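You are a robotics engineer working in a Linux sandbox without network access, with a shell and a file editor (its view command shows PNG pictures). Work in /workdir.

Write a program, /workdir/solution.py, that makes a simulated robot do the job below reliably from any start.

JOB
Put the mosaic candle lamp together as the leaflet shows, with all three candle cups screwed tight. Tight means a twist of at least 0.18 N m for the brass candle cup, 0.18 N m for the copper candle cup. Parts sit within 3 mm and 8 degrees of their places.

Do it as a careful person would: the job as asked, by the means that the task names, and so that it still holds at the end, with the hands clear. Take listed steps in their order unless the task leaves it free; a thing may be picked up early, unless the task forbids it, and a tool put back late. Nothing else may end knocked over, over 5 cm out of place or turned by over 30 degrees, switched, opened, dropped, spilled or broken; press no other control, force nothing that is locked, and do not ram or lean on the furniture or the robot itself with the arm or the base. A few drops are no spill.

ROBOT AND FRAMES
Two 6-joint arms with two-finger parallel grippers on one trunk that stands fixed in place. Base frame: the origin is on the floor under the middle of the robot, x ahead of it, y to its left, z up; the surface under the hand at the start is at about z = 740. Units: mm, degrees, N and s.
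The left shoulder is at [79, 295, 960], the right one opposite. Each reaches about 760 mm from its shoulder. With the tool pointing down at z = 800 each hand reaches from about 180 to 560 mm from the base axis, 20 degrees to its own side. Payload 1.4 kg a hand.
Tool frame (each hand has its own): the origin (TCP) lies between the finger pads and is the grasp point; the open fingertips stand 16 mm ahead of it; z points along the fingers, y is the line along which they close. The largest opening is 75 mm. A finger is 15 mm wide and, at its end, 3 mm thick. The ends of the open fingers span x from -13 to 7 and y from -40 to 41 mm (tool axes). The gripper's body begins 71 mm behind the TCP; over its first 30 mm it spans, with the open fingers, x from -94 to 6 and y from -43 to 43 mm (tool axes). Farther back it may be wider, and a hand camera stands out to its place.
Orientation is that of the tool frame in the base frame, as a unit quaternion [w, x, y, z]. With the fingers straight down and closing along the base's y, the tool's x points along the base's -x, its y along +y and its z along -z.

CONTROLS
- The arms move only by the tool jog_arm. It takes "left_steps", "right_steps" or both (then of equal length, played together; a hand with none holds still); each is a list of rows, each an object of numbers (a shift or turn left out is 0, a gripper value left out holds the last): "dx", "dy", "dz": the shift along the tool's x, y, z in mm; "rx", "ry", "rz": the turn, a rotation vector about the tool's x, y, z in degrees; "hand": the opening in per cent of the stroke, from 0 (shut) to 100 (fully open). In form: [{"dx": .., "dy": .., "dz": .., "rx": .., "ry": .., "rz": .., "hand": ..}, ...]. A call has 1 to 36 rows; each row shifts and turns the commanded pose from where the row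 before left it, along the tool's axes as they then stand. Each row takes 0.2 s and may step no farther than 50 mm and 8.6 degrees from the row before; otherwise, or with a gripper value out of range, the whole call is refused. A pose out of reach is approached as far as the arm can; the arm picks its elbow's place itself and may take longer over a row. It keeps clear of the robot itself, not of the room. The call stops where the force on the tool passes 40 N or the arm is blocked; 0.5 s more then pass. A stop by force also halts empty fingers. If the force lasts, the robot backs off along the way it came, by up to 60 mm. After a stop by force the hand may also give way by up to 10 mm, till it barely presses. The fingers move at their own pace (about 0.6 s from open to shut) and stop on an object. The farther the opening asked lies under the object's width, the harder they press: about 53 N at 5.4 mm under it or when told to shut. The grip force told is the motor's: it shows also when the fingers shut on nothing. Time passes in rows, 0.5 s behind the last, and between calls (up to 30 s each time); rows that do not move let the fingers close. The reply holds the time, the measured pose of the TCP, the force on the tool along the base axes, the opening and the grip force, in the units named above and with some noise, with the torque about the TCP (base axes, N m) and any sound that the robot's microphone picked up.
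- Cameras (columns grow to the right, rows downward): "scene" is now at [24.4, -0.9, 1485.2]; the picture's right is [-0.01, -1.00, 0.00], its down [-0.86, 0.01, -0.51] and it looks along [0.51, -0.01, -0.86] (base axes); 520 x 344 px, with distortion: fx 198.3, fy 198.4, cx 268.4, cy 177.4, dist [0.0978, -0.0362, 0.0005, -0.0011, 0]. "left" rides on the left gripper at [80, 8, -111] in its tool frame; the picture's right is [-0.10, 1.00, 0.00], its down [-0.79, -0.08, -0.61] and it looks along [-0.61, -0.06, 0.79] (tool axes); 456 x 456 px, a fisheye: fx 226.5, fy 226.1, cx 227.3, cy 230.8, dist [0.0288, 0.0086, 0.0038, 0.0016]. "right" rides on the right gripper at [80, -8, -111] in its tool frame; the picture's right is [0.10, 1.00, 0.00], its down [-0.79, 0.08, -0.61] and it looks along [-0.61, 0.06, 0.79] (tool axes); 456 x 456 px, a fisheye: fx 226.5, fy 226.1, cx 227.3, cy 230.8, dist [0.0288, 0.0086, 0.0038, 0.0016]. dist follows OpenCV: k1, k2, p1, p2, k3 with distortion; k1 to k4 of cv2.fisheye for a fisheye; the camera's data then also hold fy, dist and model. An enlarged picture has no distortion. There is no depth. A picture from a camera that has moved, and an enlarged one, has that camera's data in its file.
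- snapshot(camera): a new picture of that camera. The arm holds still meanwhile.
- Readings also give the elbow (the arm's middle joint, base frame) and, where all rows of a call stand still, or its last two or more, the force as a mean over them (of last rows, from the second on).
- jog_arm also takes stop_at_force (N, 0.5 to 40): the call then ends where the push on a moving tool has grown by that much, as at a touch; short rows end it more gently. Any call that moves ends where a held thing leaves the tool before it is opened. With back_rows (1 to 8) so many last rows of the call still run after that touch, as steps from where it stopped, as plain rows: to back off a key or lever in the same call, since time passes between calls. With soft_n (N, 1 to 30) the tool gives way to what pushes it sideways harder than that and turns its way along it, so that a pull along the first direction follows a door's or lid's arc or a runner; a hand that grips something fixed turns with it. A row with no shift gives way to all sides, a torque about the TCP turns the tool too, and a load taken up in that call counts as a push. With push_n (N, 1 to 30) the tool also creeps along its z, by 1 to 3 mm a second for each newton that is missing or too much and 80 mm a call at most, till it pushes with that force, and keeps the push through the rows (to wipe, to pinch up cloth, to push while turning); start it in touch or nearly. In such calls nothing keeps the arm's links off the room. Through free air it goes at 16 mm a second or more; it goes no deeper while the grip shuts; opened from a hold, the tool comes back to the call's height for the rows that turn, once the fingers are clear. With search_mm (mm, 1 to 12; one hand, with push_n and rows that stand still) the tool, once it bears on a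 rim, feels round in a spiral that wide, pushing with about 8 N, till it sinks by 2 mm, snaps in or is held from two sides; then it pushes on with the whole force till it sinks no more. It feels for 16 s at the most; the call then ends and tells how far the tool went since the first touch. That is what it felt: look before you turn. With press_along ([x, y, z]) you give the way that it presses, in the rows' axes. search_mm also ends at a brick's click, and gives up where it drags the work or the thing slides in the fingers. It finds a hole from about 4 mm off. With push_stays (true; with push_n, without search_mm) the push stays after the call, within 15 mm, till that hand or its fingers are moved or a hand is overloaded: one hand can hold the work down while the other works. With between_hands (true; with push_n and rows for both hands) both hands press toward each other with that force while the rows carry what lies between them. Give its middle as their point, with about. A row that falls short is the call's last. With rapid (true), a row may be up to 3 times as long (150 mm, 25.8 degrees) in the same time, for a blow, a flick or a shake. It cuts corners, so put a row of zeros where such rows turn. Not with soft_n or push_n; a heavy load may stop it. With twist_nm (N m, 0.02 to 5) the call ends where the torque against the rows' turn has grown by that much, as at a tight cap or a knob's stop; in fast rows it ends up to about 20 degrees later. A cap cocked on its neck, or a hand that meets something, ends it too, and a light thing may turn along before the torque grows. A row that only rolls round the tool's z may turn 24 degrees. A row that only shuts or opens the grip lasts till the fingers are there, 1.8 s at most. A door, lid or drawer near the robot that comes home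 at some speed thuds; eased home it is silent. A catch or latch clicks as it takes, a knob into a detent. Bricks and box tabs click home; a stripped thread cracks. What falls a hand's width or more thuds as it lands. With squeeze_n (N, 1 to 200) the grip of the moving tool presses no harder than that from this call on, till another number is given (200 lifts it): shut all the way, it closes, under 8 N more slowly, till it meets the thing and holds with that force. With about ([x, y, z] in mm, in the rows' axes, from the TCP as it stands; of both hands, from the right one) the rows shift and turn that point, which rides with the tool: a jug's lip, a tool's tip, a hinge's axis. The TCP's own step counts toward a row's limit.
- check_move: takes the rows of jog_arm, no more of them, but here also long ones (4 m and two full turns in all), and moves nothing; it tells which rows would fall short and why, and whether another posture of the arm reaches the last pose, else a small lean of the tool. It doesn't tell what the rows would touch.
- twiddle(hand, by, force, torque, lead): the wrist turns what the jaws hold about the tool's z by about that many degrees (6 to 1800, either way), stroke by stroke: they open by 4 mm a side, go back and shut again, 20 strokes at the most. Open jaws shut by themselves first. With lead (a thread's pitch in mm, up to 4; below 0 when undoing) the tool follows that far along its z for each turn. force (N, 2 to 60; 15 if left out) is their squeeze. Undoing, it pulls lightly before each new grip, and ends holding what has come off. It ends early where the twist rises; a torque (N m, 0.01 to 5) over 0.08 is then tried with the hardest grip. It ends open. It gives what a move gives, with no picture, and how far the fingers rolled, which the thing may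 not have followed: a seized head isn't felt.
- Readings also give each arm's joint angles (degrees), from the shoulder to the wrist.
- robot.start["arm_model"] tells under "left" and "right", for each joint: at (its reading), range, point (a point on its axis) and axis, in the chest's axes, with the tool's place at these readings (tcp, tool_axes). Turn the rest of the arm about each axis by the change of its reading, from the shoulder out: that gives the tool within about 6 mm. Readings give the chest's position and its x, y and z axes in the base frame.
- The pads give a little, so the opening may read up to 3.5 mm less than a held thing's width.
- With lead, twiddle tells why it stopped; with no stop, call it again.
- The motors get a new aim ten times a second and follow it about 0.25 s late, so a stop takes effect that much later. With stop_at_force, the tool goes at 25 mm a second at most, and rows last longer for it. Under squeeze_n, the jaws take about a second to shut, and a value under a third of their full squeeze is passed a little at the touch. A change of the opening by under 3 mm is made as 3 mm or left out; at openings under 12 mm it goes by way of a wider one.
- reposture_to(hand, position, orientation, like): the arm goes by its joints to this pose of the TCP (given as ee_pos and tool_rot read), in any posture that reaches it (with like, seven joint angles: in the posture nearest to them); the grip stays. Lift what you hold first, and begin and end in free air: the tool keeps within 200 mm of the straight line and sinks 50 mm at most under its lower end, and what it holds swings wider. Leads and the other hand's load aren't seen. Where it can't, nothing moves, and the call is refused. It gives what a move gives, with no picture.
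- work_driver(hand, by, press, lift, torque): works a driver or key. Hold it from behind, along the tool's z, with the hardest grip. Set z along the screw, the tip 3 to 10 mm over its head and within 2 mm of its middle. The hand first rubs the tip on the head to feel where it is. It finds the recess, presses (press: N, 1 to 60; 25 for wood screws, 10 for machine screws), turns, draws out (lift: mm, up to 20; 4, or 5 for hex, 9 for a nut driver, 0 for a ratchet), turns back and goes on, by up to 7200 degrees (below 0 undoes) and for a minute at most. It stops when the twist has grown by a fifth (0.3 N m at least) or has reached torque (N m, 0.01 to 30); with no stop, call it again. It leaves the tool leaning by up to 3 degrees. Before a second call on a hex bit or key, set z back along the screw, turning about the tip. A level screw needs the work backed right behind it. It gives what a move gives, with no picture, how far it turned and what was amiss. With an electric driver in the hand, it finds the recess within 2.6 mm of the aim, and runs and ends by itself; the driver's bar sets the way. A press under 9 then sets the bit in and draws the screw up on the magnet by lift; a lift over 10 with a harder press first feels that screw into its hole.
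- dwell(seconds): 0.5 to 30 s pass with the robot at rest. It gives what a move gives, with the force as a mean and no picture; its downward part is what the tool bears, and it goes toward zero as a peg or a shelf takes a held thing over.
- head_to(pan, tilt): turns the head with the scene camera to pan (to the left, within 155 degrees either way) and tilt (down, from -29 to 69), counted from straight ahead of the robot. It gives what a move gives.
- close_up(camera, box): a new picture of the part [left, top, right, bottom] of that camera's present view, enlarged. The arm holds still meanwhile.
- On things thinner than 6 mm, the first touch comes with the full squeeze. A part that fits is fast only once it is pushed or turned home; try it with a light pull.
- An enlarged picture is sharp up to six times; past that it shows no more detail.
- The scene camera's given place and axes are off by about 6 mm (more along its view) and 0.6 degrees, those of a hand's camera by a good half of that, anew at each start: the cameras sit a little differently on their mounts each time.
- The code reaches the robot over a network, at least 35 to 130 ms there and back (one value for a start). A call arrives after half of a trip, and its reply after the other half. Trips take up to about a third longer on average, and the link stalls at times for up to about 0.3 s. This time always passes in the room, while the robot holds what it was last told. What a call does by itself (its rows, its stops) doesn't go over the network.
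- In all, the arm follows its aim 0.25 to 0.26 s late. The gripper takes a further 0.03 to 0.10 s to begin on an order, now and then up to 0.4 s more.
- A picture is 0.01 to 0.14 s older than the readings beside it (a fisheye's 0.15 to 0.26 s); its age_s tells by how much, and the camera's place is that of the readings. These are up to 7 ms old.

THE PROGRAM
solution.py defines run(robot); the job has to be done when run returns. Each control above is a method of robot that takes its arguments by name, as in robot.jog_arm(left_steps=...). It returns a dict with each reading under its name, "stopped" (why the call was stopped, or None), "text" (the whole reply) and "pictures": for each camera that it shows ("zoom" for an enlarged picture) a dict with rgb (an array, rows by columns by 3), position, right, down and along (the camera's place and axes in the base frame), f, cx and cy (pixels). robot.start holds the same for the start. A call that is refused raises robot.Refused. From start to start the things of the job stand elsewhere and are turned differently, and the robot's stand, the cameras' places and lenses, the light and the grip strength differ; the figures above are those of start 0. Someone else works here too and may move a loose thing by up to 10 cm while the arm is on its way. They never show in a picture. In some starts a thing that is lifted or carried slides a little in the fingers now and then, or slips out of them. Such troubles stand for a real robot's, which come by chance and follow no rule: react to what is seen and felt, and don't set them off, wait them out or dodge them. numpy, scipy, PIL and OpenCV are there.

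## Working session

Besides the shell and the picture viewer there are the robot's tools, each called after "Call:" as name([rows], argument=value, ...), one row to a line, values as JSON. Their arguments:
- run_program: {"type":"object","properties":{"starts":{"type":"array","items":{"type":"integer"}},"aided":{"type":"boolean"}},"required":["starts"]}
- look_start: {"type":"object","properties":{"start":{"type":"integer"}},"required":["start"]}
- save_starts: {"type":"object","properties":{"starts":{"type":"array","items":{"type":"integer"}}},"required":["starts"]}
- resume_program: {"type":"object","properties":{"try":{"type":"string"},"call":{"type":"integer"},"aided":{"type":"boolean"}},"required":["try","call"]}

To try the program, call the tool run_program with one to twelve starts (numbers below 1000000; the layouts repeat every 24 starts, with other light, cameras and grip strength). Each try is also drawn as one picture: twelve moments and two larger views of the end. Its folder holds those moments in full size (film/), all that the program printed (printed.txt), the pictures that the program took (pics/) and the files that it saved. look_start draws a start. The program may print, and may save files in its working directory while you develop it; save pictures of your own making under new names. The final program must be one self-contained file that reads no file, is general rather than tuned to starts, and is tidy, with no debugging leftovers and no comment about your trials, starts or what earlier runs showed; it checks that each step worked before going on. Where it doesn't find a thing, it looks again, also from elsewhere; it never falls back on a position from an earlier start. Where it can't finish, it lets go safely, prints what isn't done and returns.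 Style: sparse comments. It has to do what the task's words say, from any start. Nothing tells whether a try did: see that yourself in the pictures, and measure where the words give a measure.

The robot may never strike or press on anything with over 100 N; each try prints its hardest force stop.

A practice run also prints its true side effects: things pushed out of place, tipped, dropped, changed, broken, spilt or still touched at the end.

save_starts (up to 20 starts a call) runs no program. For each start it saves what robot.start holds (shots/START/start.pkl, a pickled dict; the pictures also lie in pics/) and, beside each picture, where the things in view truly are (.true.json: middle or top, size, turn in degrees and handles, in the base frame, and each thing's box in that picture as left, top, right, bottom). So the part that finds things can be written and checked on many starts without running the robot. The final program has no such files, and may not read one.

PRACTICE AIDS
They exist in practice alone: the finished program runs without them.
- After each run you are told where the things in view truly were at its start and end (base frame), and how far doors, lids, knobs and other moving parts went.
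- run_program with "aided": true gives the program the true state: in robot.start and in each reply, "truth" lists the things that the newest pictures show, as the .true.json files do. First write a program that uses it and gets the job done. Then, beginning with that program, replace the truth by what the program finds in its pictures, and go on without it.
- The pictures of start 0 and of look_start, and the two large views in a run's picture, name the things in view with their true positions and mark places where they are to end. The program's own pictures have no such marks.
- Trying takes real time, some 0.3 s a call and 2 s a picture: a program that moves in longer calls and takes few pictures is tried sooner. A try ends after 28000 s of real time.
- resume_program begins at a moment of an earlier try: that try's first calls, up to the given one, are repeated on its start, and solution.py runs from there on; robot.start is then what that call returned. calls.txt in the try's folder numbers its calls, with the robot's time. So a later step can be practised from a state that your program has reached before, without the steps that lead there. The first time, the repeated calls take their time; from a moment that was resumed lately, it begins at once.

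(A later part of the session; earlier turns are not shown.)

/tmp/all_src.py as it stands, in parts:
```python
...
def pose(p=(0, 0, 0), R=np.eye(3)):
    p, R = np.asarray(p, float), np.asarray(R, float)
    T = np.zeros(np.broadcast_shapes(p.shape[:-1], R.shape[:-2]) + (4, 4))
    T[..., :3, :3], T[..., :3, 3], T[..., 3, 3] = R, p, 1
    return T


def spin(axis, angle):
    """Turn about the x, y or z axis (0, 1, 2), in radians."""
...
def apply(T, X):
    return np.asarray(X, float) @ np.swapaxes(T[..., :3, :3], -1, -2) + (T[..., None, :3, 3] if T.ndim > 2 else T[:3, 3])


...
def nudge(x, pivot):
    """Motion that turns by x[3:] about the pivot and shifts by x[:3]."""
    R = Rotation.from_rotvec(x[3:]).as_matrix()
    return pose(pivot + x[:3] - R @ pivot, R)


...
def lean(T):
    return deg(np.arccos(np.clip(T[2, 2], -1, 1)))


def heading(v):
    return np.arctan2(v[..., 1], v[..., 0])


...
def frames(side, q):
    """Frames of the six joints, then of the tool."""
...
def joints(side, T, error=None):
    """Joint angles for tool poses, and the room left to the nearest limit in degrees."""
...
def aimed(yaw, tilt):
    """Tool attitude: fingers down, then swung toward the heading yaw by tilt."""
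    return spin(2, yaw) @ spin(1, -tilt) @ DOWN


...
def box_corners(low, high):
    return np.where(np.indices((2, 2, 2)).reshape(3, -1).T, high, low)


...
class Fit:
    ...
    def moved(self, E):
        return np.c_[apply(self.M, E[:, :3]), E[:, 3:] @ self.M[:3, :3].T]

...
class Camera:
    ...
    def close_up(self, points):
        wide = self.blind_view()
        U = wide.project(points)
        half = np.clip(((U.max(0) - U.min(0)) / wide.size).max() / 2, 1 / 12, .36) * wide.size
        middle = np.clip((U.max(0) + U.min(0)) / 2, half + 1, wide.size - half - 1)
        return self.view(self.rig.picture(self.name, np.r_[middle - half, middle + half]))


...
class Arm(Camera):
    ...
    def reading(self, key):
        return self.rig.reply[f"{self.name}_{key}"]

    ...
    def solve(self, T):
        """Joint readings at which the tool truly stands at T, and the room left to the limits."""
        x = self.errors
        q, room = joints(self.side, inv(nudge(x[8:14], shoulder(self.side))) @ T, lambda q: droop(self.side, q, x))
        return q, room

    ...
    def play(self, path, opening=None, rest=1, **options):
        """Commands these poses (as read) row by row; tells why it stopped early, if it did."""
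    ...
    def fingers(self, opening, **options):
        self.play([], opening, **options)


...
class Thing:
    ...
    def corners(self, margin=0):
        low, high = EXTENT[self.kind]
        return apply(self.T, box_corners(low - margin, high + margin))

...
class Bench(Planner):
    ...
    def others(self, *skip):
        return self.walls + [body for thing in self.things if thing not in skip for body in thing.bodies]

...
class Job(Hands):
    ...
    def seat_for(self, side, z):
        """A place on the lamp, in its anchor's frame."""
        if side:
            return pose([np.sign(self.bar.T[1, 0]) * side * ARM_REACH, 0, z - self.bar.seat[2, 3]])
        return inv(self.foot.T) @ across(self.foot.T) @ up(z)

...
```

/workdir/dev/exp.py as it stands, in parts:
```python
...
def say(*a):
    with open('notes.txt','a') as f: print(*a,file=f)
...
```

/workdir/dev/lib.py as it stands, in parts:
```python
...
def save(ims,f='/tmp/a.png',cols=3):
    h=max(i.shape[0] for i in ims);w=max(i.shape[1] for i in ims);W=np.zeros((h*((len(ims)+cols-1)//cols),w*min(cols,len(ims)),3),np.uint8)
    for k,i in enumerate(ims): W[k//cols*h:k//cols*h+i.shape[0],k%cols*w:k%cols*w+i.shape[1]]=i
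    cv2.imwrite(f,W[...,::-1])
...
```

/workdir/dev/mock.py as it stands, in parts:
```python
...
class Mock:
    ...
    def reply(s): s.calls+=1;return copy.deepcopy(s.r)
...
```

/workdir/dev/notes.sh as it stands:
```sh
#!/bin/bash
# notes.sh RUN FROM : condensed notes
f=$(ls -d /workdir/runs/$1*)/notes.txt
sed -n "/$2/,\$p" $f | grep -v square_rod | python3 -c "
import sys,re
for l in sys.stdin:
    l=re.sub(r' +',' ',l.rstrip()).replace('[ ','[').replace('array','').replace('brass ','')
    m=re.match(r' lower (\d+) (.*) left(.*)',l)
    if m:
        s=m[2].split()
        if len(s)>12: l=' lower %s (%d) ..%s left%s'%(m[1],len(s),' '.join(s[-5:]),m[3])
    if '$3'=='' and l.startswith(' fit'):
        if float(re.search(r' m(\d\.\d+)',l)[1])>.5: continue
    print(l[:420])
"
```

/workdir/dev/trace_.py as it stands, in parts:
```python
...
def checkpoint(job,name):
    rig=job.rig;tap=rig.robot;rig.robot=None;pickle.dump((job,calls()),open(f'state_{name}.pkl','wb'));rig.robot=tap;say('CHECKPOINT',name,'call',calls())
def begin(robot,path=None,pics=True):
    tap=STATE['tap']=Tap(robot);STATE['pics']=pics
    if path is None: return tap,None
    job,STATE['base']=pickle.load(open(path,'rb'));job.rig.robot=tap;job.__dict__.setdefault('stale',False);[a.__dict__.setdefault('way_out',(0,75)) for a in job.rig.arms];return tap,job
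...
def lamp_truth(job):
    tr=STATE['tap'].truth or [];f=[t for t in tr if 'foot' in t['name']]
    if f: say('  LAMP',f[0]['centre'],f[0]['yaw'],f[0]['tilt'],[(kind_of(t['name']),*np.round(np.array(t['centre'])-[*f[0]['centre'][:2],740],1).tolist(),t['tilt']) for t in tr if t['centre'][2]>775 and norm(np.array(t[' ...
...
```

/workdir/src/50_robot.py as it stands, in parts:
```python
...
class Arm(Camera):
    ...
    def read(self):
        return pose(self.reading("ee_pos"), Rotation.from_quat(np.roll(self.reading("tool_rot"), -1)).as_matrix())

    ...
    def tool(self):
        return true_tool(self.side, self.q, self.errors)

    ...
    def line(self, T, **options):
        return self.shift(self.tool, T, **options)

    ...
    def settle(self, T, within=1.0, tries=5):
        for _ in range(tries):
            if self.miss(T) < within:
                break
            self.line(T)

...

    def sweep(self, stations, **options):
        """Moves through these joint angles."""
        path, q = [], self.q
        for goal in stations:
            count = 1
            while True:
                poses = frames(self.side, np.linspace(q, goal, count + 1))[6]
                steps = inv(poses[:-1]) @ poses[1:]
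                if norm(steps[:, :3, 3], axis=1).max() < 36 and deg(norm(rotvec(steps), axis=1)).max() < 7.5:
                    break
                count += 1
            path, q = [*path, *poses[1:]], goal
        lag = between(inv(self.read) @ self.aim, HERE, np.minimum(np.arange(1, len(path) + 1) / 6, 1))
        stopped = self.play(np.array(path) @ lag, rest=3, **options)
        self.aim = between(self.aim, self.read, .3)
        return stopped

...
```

View /tmp/a.png

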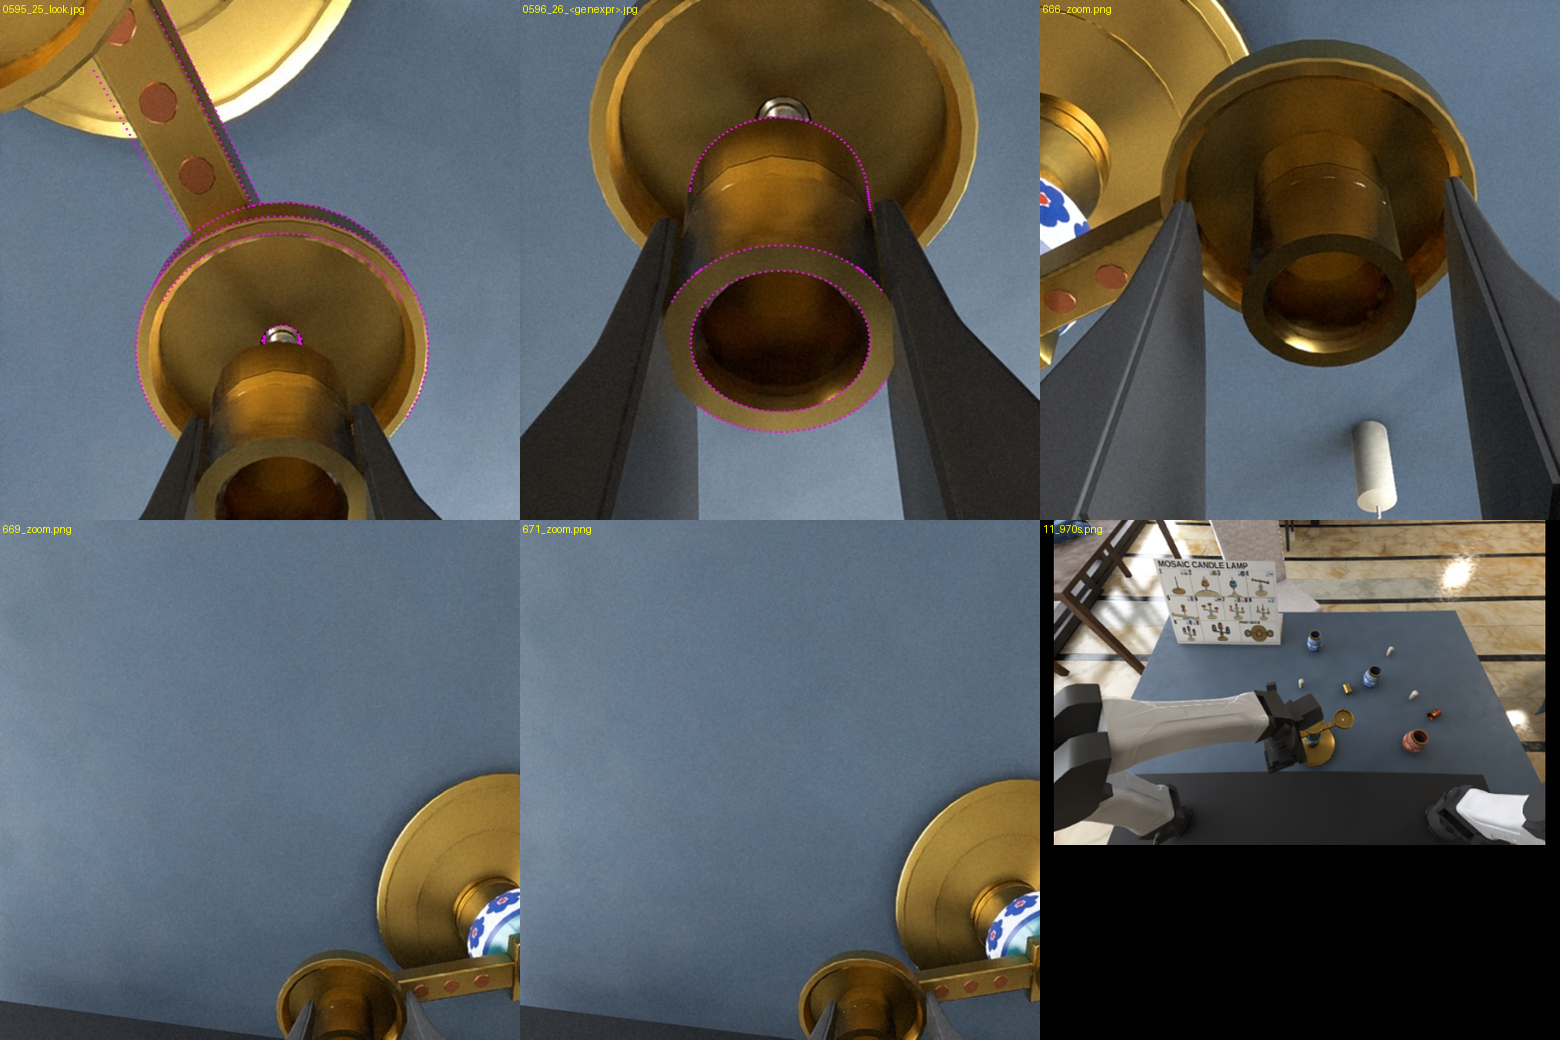

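```bash
cd /workdir; cat > solution.py <<'EOF'
import sys; sys.path.insert(0,'/workdir/dev')
from trace_ import *
def jt(arm):
    F,M,T=np.array(arm.reading('wrist_force')),np.array(arm.reading('ft_torque')),arm.read
    fr=frames(arm.side,arm.q);ax=[(0,2),(1,1),(2,1),(3,1),(4,2),(5,0)]
    return np.array([fr[i][:3,k]@(M+np.cross((T[:3,3]-fr[i][:3,3])/1000,F)) for i,k in ax])
def run(robot):
    tap,job=begin(robot,'/workdir/runs/023_start3/state_cup.pkl')
    try:
        thing,move,place=job.tmp;arm=move.arm;c=thing.T[:3,3].copy()
        def st(tag):
            T=arm.tool
            say(tag,'q6 %.0f'%deg(arm.q[5]),'off',(T[:3,3]-base[:3,3]).round(1),'lean %.1f'%lean(T@DOWN),'F',arm.reading('wrist_force'),'Mz',arm.reading('ft_torque')[2],'jt',jt(arm),'slack',deg(joints(arm.side,arm.aim)[0]-arm.q),'gap',arm.gap,arm.rig.reply.get('sound') or '')
        base=arm.tool;slack=joints(arm.side,arm.aim)[0]-arm.q
        st('start')
        ang=[0]
        def turn(by,**o):
            n=int(abs(by)/8)+1;a=np.linspace(ang[0],ang[0]+by,n+1)[1:];ang[0]+=by
            path=np.array([nudge(np.r_[0,0,0,0,0,-rad(x)],c)@base for x in a])
            q,room=arm.solve(path);assert room.min()>0,room
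            arm.play(frames(arm.side,q+slack)[6],**o)
        sg=np.sign(arm.solve(nudge(np.r_[0,0,0,0,0,-.1],c)@base)[0][5]-arm.q[5]);q0=deg(arm.q[5])*sg
        for k in range(9):
            while ang[0]+q0<85:
                turn(min(45 if k in(0,1) else 95,90-q0-ang[0]),rest=2);st('turn%d'%k)
            arm.fingers(42,rest=3);st('open')
            arm.close_up(apply(pose(c),box_corners([-35,-35,-15],[35,35,35])));lamp_truth(job)
            turn(-180,rest=2);st('back')
            arm.fingers(0,squeeze_n=15,rest=4);st('shut')
    except Trouble: pass
    finally: tap.save()
EOF
```

```text
(no output)
```

Call:
resume_program(try="023_start3", call=609, aided=true)

```text
start 3: the program ran to its end; ended at 970 s after 58 calls; force stops 0; side effects: candle cup0 is still touched; picture: runs/024_start3/film.png
truly, at the start (base frame, mm): lamp foot middle [365.0, 64.0, 826.0], turned -66.0 degrees; brass bell middle [394.0, -120.0, 753.0], turned 3.0 degrees; painted ball middle [577.0, 135.0, 762.0], turned -16.0 degrees; arm bar middle [420.0, 420.0, 752.0], turned 169.0 degrees; brass column middle [503.0, -72.0, 762.0], turned -124.0 degrees; drip pan middle [550.0, 303.0, 746.0], turned -149.0 degrees; short candle middle [649.0, -326.0, 761.0], turned -90.0 degrees; blue mosaic shade middle [686.0, -25.0, 780.0], turned 2.0 degrees; drip pan middle [447.0, 292.0, 746.0], turned 169.0 degrees; short candle middle [445.0, -370.0, 761.0], turned -3.0 degrees; blue mosaic shade middle [511.0, -233.0, 780.0], turned -2.0 degrees; drip pan middle [643.0, 308.0, 746.0], turned 176.0 degrees; short candle middle [495.0, 27.0, 761.0], turned -115.0 degrees; red mosaic shade middle [273.0, -326.0, 780.0], turned -57.0 degrees; brass candle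 cup middle [634.0, 45.0, 754.0], turned 88.0 degrees; brass candle cup middle [474.0, -143.0, 754.0], turned -166.0 degrees
truly, at the end (base frame, mm): lamp foot middle [287.0, 4.0, 826.0], turned -96.0 degrees; brass bell middle [286.0, 5.0, 785.0], turned 17.0 degrees; painted ball middle [287.0, 4.0, 820.0], turned -48.0 degrees; arm bar middle [287.0, 4.0, 854.0], turned 84.0 degrees; brass column middle [287.0, 4.0, 876.0], turned -61.0 degrees; drip pan middle [287.0, 4.0, 905.0], turned 155.0 degrees; short candle middle [649.0, -326.0, 761.0], turned -90.0 degrees; blue mosaic shade middle [686.0, -25.0, 780.0], turned 2.0 degrees; drip pan middle [277.0, -90.0, 861.0], turned 102.0 degrees; short candle middle [445.0, -370.0, 761.0], turned -3.0 degrees; blue mosaic shade middle [511.0, -233.0, 780.0], turned -2.0 degrees; drip pan middle [297.0, 99.0, 860.0], turned 78.0 degrees; short candle middle [495.0, 27.0, 761.0], turned -115.0 degrees; red mosaic shade middle [273.0, -326.0, 780.0], turned -57.0 degrees; brass candle cup middle [298.0, 99.0, 875.0], turned 89.0 degrees; brass candle cup middle [474.0, -143.0, 754.0], turned -166.0 degrees
```

```bash
cd /workdir; dev/notes.sh 024 start | sed "s/\[('bell.*('bar/bar/" | cut -c1-230
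```

```text
start q6 94 off [0. 0. 0.] lean 0.6 F [0.1, 2.6, 6.0] Mz 0.03 jt [0.66 -1.68 -0.98 0.3 -0.06 0.05] slack [0.11 0.23 0.44 -1.82 0.16 0.2 ] gap 25.7
turn0 q6 51 off [6.2 -0.9 0.2] lean 1.6 F [-0.4, 4.3, 7.4] Mz 0.1 jt [1.07 -2.43 -1.1 0.42 0.09 0.11] slack [0.2 0.51 0.33 -0.62 -0.54 -0.33] gap 25.7
turn0 q6 11 off [2.6 -1.6 1.3] lean 0.9 F [0.6, 2.7, 9.2] Mz 0.07 jt [0.84 -2.92 -1.67 0.44 -0.13 0.08] slack [0.26 0.58 0.35 -1.4 0.32 -0.02] gap 26.1
turn0 q6 -28 off [-0.3 -0.1 -2. ] lean 0.8 F [1.5, -0.8, 4.0] Mz 0.01 jt [0.1 -1.19 -1.18 -0.09 0.05 0.04] slack [0.02 -0.03 0.22 -1.79 -0.25 -0.57] gap 25.7
turn0 q6 -70 off [3. -1.1 -2.3] lean 1.6 F [0.8, -1.3, 3.0] Mz 0.06 jt [-0.1 -0.97 -1.1 -0.26 0.16 -0.01] slack [0.04 0.05 -0.03 -0.59 -0.89 -0.91] gap 25.7
open q6 -70 off [3.1 -3.2 -2.8] lean 1.4 F [-1.3, 1.6, -0.1] Mz 0.0 jt [0.14 0.18 0.69 0.47 0.09 -0.08] slack [0.08 0. 0.02 -0.38 -0.27 -0.19] gap 41.6
 LAMP [287.0, 5.0, 826.0] -96.0 0 bar', 0.0, -1.0, 115.0, 0), ('column', 0.0, -1.0, 137.0, 0), ('pan', 0.0, -1.0, 166.0, 0), ('pan', -11.0, -95.0, 121.0, 0), ('pan', 11.0, 94.0, 120.0, 0), ('cup', 11.0, 94.0, 137.0, 0)]
back q6 94 off [2.8 -0.8 -3.5] lean 0.5 F [1.6, -1.8, -0.7] Mz -0.02 jt [-0.14 0.04 -0.59 -0.52 -0.07 -0.08] slack [0.05 -0.2 0.2 -0.58 -0.2 0.55] gap 41.6
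shut q6 94 off [3. -1.3 -3.3] lean 0.6 F [-1.1, 0.7, 0.8] Mz -0.05 jt [-0.1 -0.14 0.25 0.3 0.02 0.11] slack [-0.03 -0.1 0.12 -0.44 -0.23 0.21] gap 25.7
turn1 q6 52 off [5.9 -2.6 -3.7] lean 1.2 F [-1.1, 0.6, 0.3] Mz 0.03 jt [-0.04 0.08 0.41 0.37 0.03 0.01] slack [0.22 0.11 -0.12 0.21 -0.04 -0.88] gap 25.7
turn1 q6 11 off [4.8 -3.6 -3.5] lean 1.8 F [-1.6, 2.7, 0.8] Mz 0.04 jt [0.39 -0.03 0.76 0.71 0.14 0.04] slack [-0.03 0.27 -0.22 0.17 -0.34 -0.66] gap 25.7
turn1 q6 -29 off [3.6 -3. -4.1] lean 1.2 F [2.0, -1.7, 0.1] Mz 0.03 jt [0. -0.19 -0.82 -0.57 -0.03 0.03] slack [0.17 -0.21 0.16 -0.48 -0.04 -0.4 ] gap 25.7
turn1 q6 -70 off [2.4 -3.9 -3.9] lean 1.1 F [1.2, -1.0, -0.9] Mz 0.03 jt [0.02 0.15 -0.31 -0.38 -0.06 0.04] slack [0.02 -0.37 0.28 -0.53 -0.09 -0.66] gap 25.7
open q6 -70 off [2.4 -4.3 -3.5] lean 1.4 F [2.3, -1.7, -0.3] Mz 0.03 jt [0.06 -0.13 -0.87 -0.67 0.03 0.1 ] slack [-0.08 -0.15 0.08 -0.3 -0.15 -0.5 ] gap 41.9
 LAMP [287.0, 5.0, 826.0] -96.0 0 bar', 0.0, 0.0, 115.0, 0), ('column', 0.0, -1.0, 137.0, 0), ('pan', 0.0, 0.0, 166.0, 0), ('pan', -12.0, -95.0, 121.0, 0), ('pan', 11.0, 94.0, 120.0, 0), ('cup', 11.0, 94.0, 137.0, 0)]
back q6 94 off [2.6 -0.5 -4.1] lean 0.5 F [1.3, -1.5, 0.0] Mz -0.06 jt [-0.17 -0.14 -0.63 -0.44 -0.08 -0.02] slack [0.08 -0.19 0.03 -0.43 -0.2 0.57] gap 41.9
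shut q6 94 off [3.3 -0.8 -3.8] lean 0.6 F [-1.2, 1.1, 0.5] Mz -0.02 jt [0.01 0.02 0.46 0.42 0.1 0.09] slack [0.11 -0.04 -0.09 -0.19 -0.19 0.25] gap 25.7
turn2 q6 7 off [5.1 -3.4 -3.7] lean 1.6 F [0.9, -0.1, 0.4] Mz 0.05 jt [0.2 -0.15 -0.29 -0.13 0.05 -0.03] slack [0.18 0.14 -0.1 0.09 -0.04 -0.6 ] gap 25.7
turn2 q6 -74 off [2.5 -4. -4.1] lean 1.3 F [1.3, 0.4, -0.2] Mz 0.06 jt [0.41 0.01 -0.16 -0.14 0.14 -0.02] slack [-0.01 -0.28 0.07 -0.21 -0.16 -0.83] gap 25.7
open q6 -74 off [3. -4.3 -4. ] lean 1.3 F [-0.5, 1.2, -0.6] Mz 0.01 jt [0.2 0.27 0.53 0.27 0.07 -0.06] slack [0.01 -0.35 0.19 -0.26 -0.17 -0.56] gap 41.9
 LAMP [287.0, 5.0, 826.0] -96.0 0 bar', 0.0, 0.0, 114.0, 0), ('column', 0.0, -1.0, 136.0, 0), ('pan', 0.0, -1.0, 165.0, 0), ('pan', -12.0, -95.0, 121.0, 0), ('pan', 12.0, 94.0, 120.0, 0), ('cup', 12.0, 94.0, 136.0, 0)]
back q6 90 off [3. -1.1 -4. ] lean 0.6 F [1.3, -0.8, -0.6] Mz 0.01 jt [0.07 0.08 -0.35 -0.34 0.04 -0.08] slack [-0.01 -0.4 0.34 -0.69 -0.25 0.33] gap 41.9
shut q6 90 off [3.1 -1.2 -3.8] lean 0.4 F [0.1, 0.0, 0.9] Mz -0.02 jt [-0. -0.21 -0.17 0.05 -0.04 0.02] slack [0.08 -0.13 0.01 -0.32 -0.08 0.17] gap 26.1
turn3 q6 3 off [4.5 -3.4 -3.2] lean 1.8 F [-1.1, 1.3, -0.6] Mz 0.01 jt [0.11 0.3 0.64 0.36 -0.03 0.01] slack [-0.02 0.27 -0.17 0.02 -0.37 -0.65] gap 26.1
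turn3 q6 -74 off [3.2 -3.8 -4. ] lean 1.2 F [2.1, -0.6, -0.6] Mz 0.04 jt [0.3 0.01 -0.52 -0.47 0.11 0.06] slack [0.08 -0.46 0.35 -0.42 -0.19 -0.84] gap 26.1
open q6 -74 off [3.5 -4.1 -3.8] lean 1.3 F [0.7, -0.2, -0.3] Mz 0.02 jt [0.11 0.06 -0.12 -0.13 0.09 0.01] slack [0. -0.44 0.34 -0.39 -0.31 -0.41] gap 41.9
 LAMP [287.0, 5.0, 826.0] -96.0 0 bar', 0.0, 0.0, 115.0, 0), ('column', 0.0, -1.0, 137.0, 0), ('pan', 0.0, 0.0, 166.0, 0), ('pan', -13.0, -94.0, 121.0, 0), ('pan', 12.0, 94.0, 120.0, 0), ('cup', 12.0, 94.0, 136.0, 0)]
back q6 90 off [2.6 -1. -4.1] lean 0.6 F [2.3, -1.3, -0.7] Mz -0.04 jt [0.1 0.01 -0.71 -0.61 0.05 -0.08] slack [-0.03 -0.14 -0.03 -0.32 -0.24 0.47] gap 41.9
shut q6 90 off [3.5 -1. -3.6] lean 0.6 F [-0.2, 1.3, -0.1] Mz -0.04 jt [0.23 0.09 0.3 0.2 0.19 0.08] slack [0.11 -0.06 -0.02 -0.21 -0.13 0.35] gap 26.1
turn4 q6 4 off [5.2 -3.5 -3.4] lean 1.6 F [-1.7, 0.9, -0.1] Mz 0.03 jt [-0.08 0.17 0.62 0.43 -0.09 -0.04] slack [0.13 0.07 0.05 -0.07 -0.22 -0.86] gap 26.1
turn4 q6 -74 off [2.7 -4.1 -3.7] lean 1.4 F [1.4, -1.3, -0.6] Mz 0.06 jt [0.02 0.05 -0.47 -0.43 -0.06 0.03] slack [0.06 -0.22 0.13 -0.24 -0.02 -0.76] gap 26.1
open q6 -74 off [3.4 -3.8 -3.8] lean 1.4 F [2.0, -1.0, 0.2] Mz 0.01 jt [0.15 -0.23 -0.74 -0.49 0.16 0.09] slack [0.16 -0.19 0.06 -0.21 -0.04 0. ] gap 41.9
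 LAMP [287.0, 5.0, 826.0] -96.0 0 bar', 0.0, 0.0, 115.0, 0), ('column', 0.0, -1.0, 137.0, 0), ('pan', 0.0, 0.0, 166.0, 0), ('pan', -12.0, -94.0, 121.0, 0), ('pan', 12.0, 94.0, 120.0, 0), ('cup', 12.0, 94.0, 135.0, 0)]
back q6 89 off [2.8 -0.8 -4. ] lean 0.5 F [1.2, 0.0, -0.1] Mz -0.04 jt [0.19 -0.05 -0.32 -0.24 0.12 -0.01] slack [0.1 -0.15 0.01 -0.3 -0.1 0.86] gap 41.9
shut q6 90 off [3. -1.1 -3.7] lean 0.5 F [-2.0, 0.3, 0.6] Mz -0.02 jt [-0.34 -0.01 0.51 0.46 -0.14 0.1 ] slack [0.08 -0.17 0.09 -0.36 -0.09 0.68] gap 26.1
turn5 q6 3 off [5.2 -3.9 -3.3] lean 1.9 F [0.4, 0.0, -1.3] Mz 0.0 jt [0.08 0.37 0.16 -0.13 0.08 0.01] slack [0.02 0.22 -0.09 0.14 -0.3 -0.61] gap 26.1
turn5 q6 -74 off [2.2 -3.9 -3.7] lean 1.5 F [2.6, 0.2, 0.4] Mz 0.04 jt [0.59 -0.23 -0.62 -0.37 0.35 0.05] slack [0.04 -0.02 -0.12 -0.08 0. -0.79] gap 26.1
open q6 -74 off [3.1 -3.7 -3.7] lean 1.5 F [0.2, -1.2, -0.6] Mz -0.02 jt [-0.27 0.11 -0.19 -0.23 -0.17 0.06] slack [0.2 -0.05 -0.06 -0.14 0.1 -0.05] gap 42.2
 LAMP [287.0, 5.0, 826.0] -96.0 0 bar', 0.0, 0.0, 115.0, 0), ('column', 0.0, 0.0, 137.0, 0), ('pan', 0.0, 0.0, 166.0, 0), ('pan', -12.0, -94.0, 121.0, 0), ('pan', 12.0, 94.0, 120.0, 0), ('cup', 13.0, 94.0, 134.0, 0)]
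back q6 89 off [2.9 -0.8 -3.9] lean 0.5 F [2.0, -1.5, 0.0] Mz -0.03 jt [-0. -0.21 -0.84 -0.6 -0.07 -0.08] slack [0.08 -0.22 0.12 -0.45 -0.15 0.69] gap 42.2
shut q6 90 off [3.2 -0. -3.5] lean 0.5 F [-0.7, -0.4, 0.5] Mz -0.05 jt [-0.28 -0.12 0.01 0.09 -0.06 0.06] slack [0.26 -0.05 -0.02 -0.37 -0.1 0.6 ] gap 26.4
turn6 q6 4 off [4.5 -0.5 -3.1] lean 1.7 F [1.5, 1.0, -0.5] Mz 0.09 jt [0.62 0.05 -0.14 -0.21 0.25 -0.02] slack [0.18 0.18 -0.09 -0.5 -0.78 -0.83] gap 26.7
turn6 q6 -73 off [4.9 2.3 -2.9] lean 2.1 F [2.7, 0.6, 0.2] Mz 0.1 jt [0.75 -0.18 -0.52 -0.34 0.4 -0.01] slack [0.22 -0.34 0.12 -0.84 -1.85 -1.17] gap 26.4
open q6 -74 off [3.4 -3. -3.2] lean 1.4 F [0.9, -1.2, -0.5] Mz 0.0 jt [-0.12 0.04 -0.38 -0.35 0.01 0.06] slack [-0. -0.14 0.05 -0.35 -0.54 -0.17] gap 42.6
 LAMP [287.0, 5.0, 826.0] -96.0 0 bar', 0.0, -1.0, 114.0, 0), ('column', 0.0, 0.0, 136.0, 0), ('pan', 0.0, -1.0, 165.0, 0), ('pan', -13.0, -95.0, 121.0, 0), ('pan', 12.0, 94.0, 120.0, 0), ('cup', 12.0, 94.0, 135.0, 0)]
back q6 89 off [2.3 -0.7 -3.5] lean 0.4 F [2.6, -1.8, 0.0] Mz -0.03 jt [0.04 -0.24 -1.04 -0.73 -0.02 -0.11] slack [0.1 -0.12 0.08 -0.55 -0.05 0.7 ] gap 42.6
shut q6 90 off [2.8 -0.4 -3.1] lean 0.5 F [-1.2, 0.0, -0.2] Mz -0.01 jt [-0.24 0.12 0.37 0.23 -0.02 0.05] slack [0.19 0.1 -0.12 -0.32 -0.03 0.54] gap 26.4
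turn7 q6 4 off [2. 1.3 -2.9] lean 1.5 F [-2.0, 2.6, 0.5] Mz 0.13 jt [0.38 0.13 0.95 0.8 0.09 -0.08] slack [0.17 0.17 -0.16 -1.14 -0.75 -0.84] gap 26.7
turn7 q6 -73 off [5.6 3. -2.4] lean 2.3 F [3.6, 1.2, 0.7] Mz 0.17 jt [1.14 -0.31 -0.67 -0.35 0.63 -0.06] slack [0.27 -0.37 0.21 -0.97 -2.1 -1.13] gap 26.4
open q6 -74 off [3.2 -3. -3.5] lean 1.3 F [2.1, -1.1, 0.6] Mz 0.02 jt [0.16 -0.34 -0.86 -0.5 0.17 0.08] slack [0.16 -0.1 -0.02 -0.31 -0.18 -0. ] gap 42.2
 LAMP [287.0, 4.0, 826.0] -96.0 0 bar', 0.0, 0.0, 114.0, 0), ('column', 0.0, 0.0, 136.0, 0), ('pan', 0.0, 0.0, 165.0, 0), ('pan', -12.0, -94.0, 121.0, 0), ('pan', 11.0, 95.0, 120.0, 0), ('cup', 12.0, 95.0, 135.0, 0)]
back q6 89 off [2.1 -0.1 -3.6] lean 0.5 F [2.2, -0.9, 0.1] Mz -0.06 jt [0.15 -0.2 -0.79 -0.53 0.08 -0.04] slack [0.11 -0.02 -0.06 -0.46 -0.16 0.97] gap 42.2
shut q6 89 off [2.5 -0.2 -3.2] lean 0.6 F [-1.4, -0.3, -0.5] Mz -0.06 jt [-0.4 0.23 0.47 0.25 -0.09 0.1 ] slack [0.13 0.18 -0.22 -0.24 -0.14 0.73] gap 26.4
turn8 q6 4 off [2.4 0.9 -2.8] lean 1.3 F [0.1, 2.0, -0.1] Mz 0.18 jt [0.68 0.12 0.38 0.26 0.19 -0.1 ] slack [0.26 0.23 -0.2 -0.98 -0.58 -0.86] gap 26.7
turn8 q6 -74 off [5.5 3.1 -2.6] lean 2.2 F [1.9, 0.2, -0.3] Mz 0.14 jt [0.54 -0.06 -0.38 -0.34 0.24 -0.07] slack [0.32 -0.22 0. -0.82 -1.98 -0.72] gap 26.4
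open q6 -74 off [2.5 -2.6 -3.5] lean 1.2 F [1.7, -0.8, -0.1] Mz 0.04 jt [0.17 -0.06 -0.51 -0.37 0.14 0.04] slack [0.04 -0.15 0.03 -0.49 -0.34 -0.37] gap 42.2
 LAMP [287.0, 4.0, 826.0] -96.0 0 bar', 0.0, 0.0, 114.0, 0), ('column', 0.0, 0.0, 136.0, 0), ('pan', 0.0, 0.0, 165.0, 0), ('pan', -12.0, -93.0, 121.0, 0), ('pan', 11.0, 95.0, 120.0, 0), ('cup', 11.0, 95.0, 135.0, 0)]
back q6 90 off [2.7 -1.9 -3.9] lean 0.3 F [1.7, -1.6, 0.1] Mz -0.01 jt [-0.06 -0.21 -0.78 -0.53 -0.09 -0.09] slack [-0.02 -0.27 0.16 -0.4 0.01 0.58] gap 42.2
shut q6 90 off [3.2 -1.8 -3.1] lean 0.4 F [-1.7, 0.4, -0.1] Mz -0.05 jt [-0.29 0.13 0.55 0.36 -0.08 0.12] slack [0.02 -0.11 0.15 -0.38 -0.02 0.37] gap 26.7
TIMES total 302 cpu 1 {'jog_arm': (49, 294), 'close_up': (9, 7)}
```

```bash
cd /workdir; cat src/30_vision.py | sed -n 1,181p
```

```text
# ---------------------------------------------------------------- fitting shapes to pictures

COLOUR_AXES = np.array([[1, 0, -1], [-.65, 1.3, -.65], [.2, .2, .2]], np.float32).T
FINGER = np.array([(x, y, z) for x, z, thick in ((7, 16, 3), (-6, 16, 3), (7, -8, 7), (7, -70, 27), (-94, -70, 27), (-94, -58, 9))
                   for y in (0, thick)], float)
HOUSING = np.array([(x, y, z) for x in (-94, 7) for y in (-60, 60) for z in (-70, -200)], float)


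def sample(image, U):
    U = U.astype(np.float32)
    return cv2.remap(image, U[..., 0], U[..., 1], cv2.INTER_LINEAR, borderMode=cv2.BORDER_REPLICATE)


def hull_planes(corners, margin):
    planes = ConvexHull(corners).equations
    return planes[:, :3], planes[:, 3] - margin


class View:
    """A picture with its camera; screens are convex bodies (the own gripper) that hide what lies behind."""

    def __init__(self, picture, frame=HERE, screens=()):
        self.picture, self.rgb, self.screens = picture, picture["rgb"], screens
        u, _, v = np.linalg.svd(np.c_[picture["right"], picture["down"], picture["along"]])
        self.T = frame @ pose(picture["position"], u @ v)
        self.f, self.middle = picture["f"], np.array([picture["cx"], picture["cy"]])
        self.size = np.array(self.rgb.shape[1::-1])
        self.layers = {}

    @property
    def eye(self):
        return self.T[:3, 3]

    def layer(self, blur):
        if blur not in self.layers:
            self.layers[blur] = cv2.GaussianBlur(self.rgb.astype(np.float32), (0, 0), blur) @ COLOUR_AXES
        return self.layers[blur]

    def project(self, X):
        v = (X - self.eye) @ self.T[:3, :3]
        model, k = self.picture.get("model"), self.picture.get("dist")
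        if model == "fisheye":
            a = np.arctan2(norm(v[..., :2], axis=-1), v[..., 2])[..., None]
            flat = unit(v[..., :2]) * a * np.polyval([*k[::-1], 1], a * a)
        else:
            flat = v[..., :2] / np.maximum(v[..., 2:], 1)
            if model == "radial":
                flat = flat * np.polyval([k[1], k[0], 1], np.minimum((flat ** 2).sum(-1, keepdims=True), 2.6))
        return flat * [self.f, self.picture.get("fy", self.f)] + self.middle

    def shows(self, X, border=4):
        U = self.project(X)
        seen = ((U > border) & (U < self.size - border)).all(-1)
        if self.picture.get("model") == "fisheye":
            seen &= norm(U - self.middle, axis=-1) < 215
        for normals, offsets in self.screens:
            here, there = X @ normals.T + offsets, normals @ self.eye + offsets
            t = here / (here - there + 1e-12)
            enter = np.where(there < here, t, 0).max(1).clip(0)
            leave = np.where(there > here, t, 1).min(1).clip(max=1)
            seen &= enter >= leave
        return seen

    def probe(self, U, across, reach):
        """Distance to the likeliest edge along each normal, and how clear that edge is."""
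        pace = max(1, round(reach / 8))
        k = np.arange(-np.ceil(reach / pace) - 2, np.ceil(reach / pace) + 3) * pace
        line = U[:, None] + across[:, None] * k[:, None]
        along = across[:, None, ::-1] * [1, -1] * pace
        colour = sum(sample(self.layer(.8 * pace), line + along * w) for w in (-1.5, 0, 1.5)) / 3
        light = colour[..., 2].mean(1, keepdims=True) / .6 + 25
        slope, k = norm(colour[:, 2:] - colour[:, :-2], axis=2) / light, k[1:-1]
        peak = (slope[:, 1:-1] >= slope[:, 2:]) & (slope[:, 1:-1] > slope[:, :-2])
        score = np.minimum(slope[:, 1:-1], .3) * peak * np.exp(-1.4 * (k[1:-1] / reach) ** 2)
        i, j = np.arange(len(U)), score.argmax(1) + 1
        a, b, c = slope[i, j - 1], slope[i, j], slope[i, j + 1]
        offset = k[j] + pace * np.clip(.5 * (a - c) / np.minimum(a - 2 * b + c, -1e-9), -.5, .5)
        return offset, np.clip((b - .02) / .07, 0, 1) * (score.max(1) > 0)

    def slide(self, U, across, reach):
        """Shift of the whole outline, in pixels, that lays it best on the picture's edges."""
        pace = max(1, round(reach / 24))
        F = self.layer(.9 * pace)
        F = F / (cv2.blur(F[..., 2], (6 * pace + 1,) * 2)[..., None] / .6 + 25) * pace / 4
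        pick = np.linspace(0, len(U) - 1, min(len(U), 200)).astype(int)
        k = np.arange(-(reach // pace), reach // pace + 1) * pace
        shifts = np.stack(np.meshgrid(k, k), -1).reshape(-1, 2)
        gx, gy = (sample(cv2.Sobel(F, -1, *d), U[pick, None] + shifts) for d in ((1, 0), (0, 1)))
        mx, my = across[pick, 0, None, None], across[pick, 1, None, None]
        score = np.clip(norm(gx * mx + gy * my, axis=2) - norm(gx * my - gy * mx, axis=2), 0, .15).mean(0)
        return shifts[(score * (1 - .15 * (norm(shifts, axis=1) / max(reach, 1)) ** 2)).argmax()]


def solids(kind, T):
    return [(shape, T @ offset) for shape, offset in SHAPES[kind]]


def outline(view, bodies, others=(), border=4):
    """Edge points and tangents of the bodies that the view should show."""
    out = [np.zeros((0, 6))]
    for shape, T in bodies:
        eye = apply(inv(T), view.eye)
        middle = (shape.low + shape.high) / 2
        span = norm(shape.high - shape.low) / 2 * view.f / max(norm(eye - middle), 30)
        if (np.abs(view.project(apply(T, middle)) - view.size / 2) < view.size / 2 + 2 * span - min(border, 0)).all():
            E = shape.edges(eye, max(.7, 4.5 * norm(eye - middle) / view.f))
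            out.append(np.c_[apply(T, E[:, :3]), E[:, 3:] @ T[:3, :3].T])
    E = np.vstack(out)
    E = E[view.shows(E[:, :3], border)]
    for shape, T in [*bodies, *others]:
        back = inv(T)
        E = E[~hides(shape, apply(back, E[:, :3]), apply(back, view.eye))]
    return E


def imaged(view, E):
    U = view.project(E[:, :3])
    return U, unit((view.project(E[:, :3] + .1 * E[:, 3:]) - U)[:, ::-1] * [1, -1])


class Fit:
    """Rigid motion M that lays the bodies on the pictures' edges. The prior is the covariance of
    that motion about the pivot; search is how far off, in mm, the bodies may appear."""

    def __init__(self, views, bodies, pivot, prior, search=0, fixed=(), moving=(), start=HERE):
        self.M, self.pivot, self.match, self.count = start, np.asarray(pivot, float), 0.0, 0
        self.views, self.bodies, self.fixed, self.moving = views, bodies, fixed, moving
        self.prior = np.linalg.inv(prior if np.ndim(prior) == 2 else np.diag(np.square(prior, dtype=float)))
        self.info = np.zeros((6, 6))
        if search:
            self.jump(views[0], search)
        for stage in ((9, 6), (5, 4), (3, 3)):
            edges = [self.edges(view) for view in views]
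            self.count = sum(map(len, edges))
            if self.count < 12:
                return
            for reach in stage:
                self.step(edges, reach)

    def edges(self, view, border=4):
        moved = [[(shape, self.M @ T) for shape, T in group] for group in (self.bodies, self.moving)]
        E, back = outline(view, moved[0], [*moved[1], *self.fixed], border), inv(self.M)
        return np.c_[apply(back, E[:, :3]), E[:, 3:] @ back[:3, :3].T]

    def moved(self, E):
        return np.c_[apply(self.M, E[:, :3]), E[:, 3:] @ self.M[:3, :3].T]

    def jump(self, view, search):
        E = self.moved(self.edges(view, -20))
        if len(E) >= 12:
            scale = np.mean((E[:, :3] - view.eye) @ view.T[:3, 2]) / view.f
            self.M = pose(view.T[:3, :2] @ view.slide(*imaged(view, E), search / scale) * scale) @ self.M

    def step(self, edges, reach):
        centre, rows = apply(self.M, self.pivot), []
        for view, E in zip(self.views, edges):
            if len(E):
                E = self.moved(E)
                U, across = imaged(view, E)
                J = np.stack([((view.project(E[:, :3] + .01 * a) - U) * across).sum(1) * 100 for a in np.eye(3)], 1)
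                rows.append(np.c_[J, np.cross(E[:, :3] - centre, J), np.c_[view.probe(U, across, reach)]])
        rows = np.vstack(rows)
        J, offset, clear = rows[:, :6], rows[:, 6], rows[:, 7]
        x, done = np.zeros(6), twist(self.M, self.pivot)
        for width in (1, .6, .4, .4, .4):
            w = clear / (1 + ((offset - J @ x) / (reach * width)) ** 2) ** 2 * (1.5 / reach) ** 2
            self.info = J.T @ (J * w[:, None])
            x = np.linalg.solve(self.info + self.prior, J.T @ (w * offset) - self.prior @ done)
        self.M = nudge(x, centre) @ self.M
        self.match = float((clear * (np.abs(offset - J @ x) < 1.3)).mean())

    @property
    def cov(self):
        return np.linalg.inv(self.info + self.prior)


def gripper_screens(tool, gap):
    fingers = [(FINGER + [0, gap / 2, 0]) * [1, s, 1] for s in (1, -1)]
    return [hull_planes(apply(tool, corners), 1.2) for corners in (*fingers, HOUSING)]
```

```bash
cd /workdir; python3 - <<'EOF'
s=open('src/50_robot.py').read()
s=s.replace('''    def sweep(self, stations''','''    def roll(self, T, by, sink=0, **options):
        """Turns the tool from T about its own z, by degrees."""
        share = np.linspace(0, 1, int(abs(by) / 8.3) + 2)
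        q = self.solve(up(-sink * np.sqrt(share)) @ T @ spin(2, rad(by) * share))[0]
        return self.play(frames(self.side, q[1:] - q[0] + joints(self.side, self.aim)[0])[6], **options)

    def sweep(self, stations''')
open('src/50_robot.py','w').write(s)
EOF
cat > solution.py <<'EOF'
import sys; sys.path.insert(0,'/workdir/dev')
from trace_ import *
def run(robot):
    tap,job=begin(robot,'/workdir/runs/023_start3/state_cup.pkl')
    try:
        thing,move,place=job.tmp;arm=move.arm;pan=job.stacks[1][0]
        def st(tag):
            T=arm.tool
            say(tag,'q6 %.0f'%deg(arm.q[5]),'off',apply(inv(T),home).round(1),'lean %.1f'%lean(T@DOWN),'F',arm.reading('wrist_force'),'Mz',arm.reading('ft_torque')[2],'gap',arm.gap,arm.reading('grip_force'),[l for l in arm.rig.reply['text'].split('\n') if 'sound' in l or 'hear' in l])
        def meas():
            view=arm.close_up(np.vstack([pan.corners(5),thing.corners(5)]))
            base=Fit([view],pan.bodies,pan.middle,(3,3,4,.03,.03,.01),8,job.others(pan))
            cup=Fit([view],thing.bodies,thing.middle,(3,3,4,.05,.05,.01),6,moved(base.M,pan.bodies))
            P,C=base.M@pan.T,cup.M@thing.T
            say('  meas m %.2f %.2f'%(base.match,cup.match),(inv(P)@C)[:3,3],'lean %.1f'%lean(inv(P)@C),'pan',P[:3,3],'lean %.1f'%lean(P));lamp_truth(job)
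            return P,C
        home=place[:3,3].copy();st('start');meas()
        T=arm.tool;arm.line(up(3)@place,rest=2);st('eased');meas()
        arm.fingers(42,rest=3);arm.load=None;thing.carrier,thing.seat=job.bar,job.seat_for(1,120);st('open')
        P,C=meas();home=np.r_[C[:2,3],TABLE+117+28.5]
        yaws=np.arange(-180,181,4.);poses=pose(home)@aimed(rad(yaws),0);ok=arm.solve(poses)[1]>8;say(yaws[ok][[0,-1]],ok.sum())
        hi,lo=yaws[ok][[-1,0]];H=lambda a:pose(home)@aimed(rad(a),0)
        now=deg(heading(-arm.tool[:3,0]));arm.settle(H(now),1);arm.roll(H(now),now-hi,rest=2);arm.settle(H(hi),1.5);st('ready')
        for k in range(7):
            arm.fingers(0,squeeze_n=12,rest=4);st('shut')
            arm.roll(H(hi),hi-lo,sink=1.5,rest=3);st('turn%d'%k)
            tight=abs(apply(inv(arm.tool),home)[0])>4.5 and k>3
            arm.fingers(42,rest=2);arm.roll(H(lo),lo-hi,sink=-1.5,rest=2);st('back');meas()
            if tight: break
        job.tmp=thing,move,home,hi,lo
        checkpoint(job,'snug')
        arm.fingers(0,squeeze_n=200,rest=4);st('hard')
        for k in range(16):
            arm.roll(H(hi-5*k),5,rest=3);st('tw%d'%(5*k+5))
            if abs(apply(inv(arm.tool),home)[0])>9: break
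        meas()
        arm.fingers(42,rest=3);st('open');meas()
    except Trouble: pass
    finally: tap.save()
EOF
```

```text
(no output)
```

Call:
resume_program(try="023_start3", call=609, aided=true)

```text
start 3: the program ran to its end; ended at 958 s after 60 calls; force stops 0; side effects: none; picture: runs/025_start3/film.png
truly, at the start (base frame, mm): lamp foot middle [365.0, 64.0, 826.0], turned -66.0 degrees; brass bell middle [394.0, -120.0, 753.0], turned 3.0 degrees; painted ball middle [577.0, 135.0, 762.0], turned -16.0 degrees; arm bar middle [420.0, 420.0, 752.0], turned 169.0 degrees; brass column middle [503.0, -72.0, 762.0], turned -124.0 degrees; drip pan middle [550.0, 303.0, 746.0], turned -149.0 degrees; short candle middle [649.0, -326.0, 761.0], turned -90.0 degrees; blue mosaic shade middle [686.0, -25.0, 780.0], turned 2.0 degrees; drip pan middle [447.0, 292.0, 746.0], turned 169.0 degrees; short candle middle [445.0, -370.0, 761.0], turned -3.0 degrees; blue mosaic shade middle [511.0, -233.0, 780.0], turned -2.0 degrees; drip pan middle [643.0, 308.0, 746.0], turned 176.0 degrees; short candle middle [495.0, 27.0, 761.0], turned -115.0 degrees; red mosaic shade middle [273.0, -326.0, 780.0], turned -57.0 degrees; brass candle cup middle [634.0, 45.0, 754.0], turned 88.0 degrees; brass candle cup middle [474.0, -143.0, 754.0], turned -166.0 degrees
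truly, at the end (base frame, mm): lamp foot middle [287.0, 4.0, 826.0], turned -96.0 degrees; brass bell middle [286.0, 5.0, 785.0], turned 17.0 degrees; painted ball middle [287.0, 4.0, 820.0], turned -51.0 degrees; arm bar middle [287.0, 5.0, 854.0], turned 79.0 degrees; drip pan middle [287.0, 5.0, 905.0], turned 151.0 degrees; short candle middle [649.0, -326.0, 761.0], turned -90.0 degrees; blue mosaic shade middle [686.0, -25.0, 780.0], turned 2.0 degrees; drip pan middle [269.0, -88.0, 861.0], turned 98.0 degrees; short candle middle [445.0, -370.0, 761.0], turned -3.0 degrees; blue mosaic shade middle [511.0, -233.0, 780.0], turned -2.0 degrees; drip pan middle [304.0, 98.0, 860.0], turned 6.0 degrees; short candle middle [495.0, 27.0, 761.0], turned -115.0 degrees; red mosaic shade middle [273.0, -326.0, 780.0], turned -57.0 degrees; brass candle cup middle [305.0, 98.0, 875.0], turned 64.0 degrees; brass candle cup middle [474.0, -143.0, 754.0], turned -166.0 degrees; copper candle cup middle [377.0, -426.0, 754.0], turned -59.0 degrees
```

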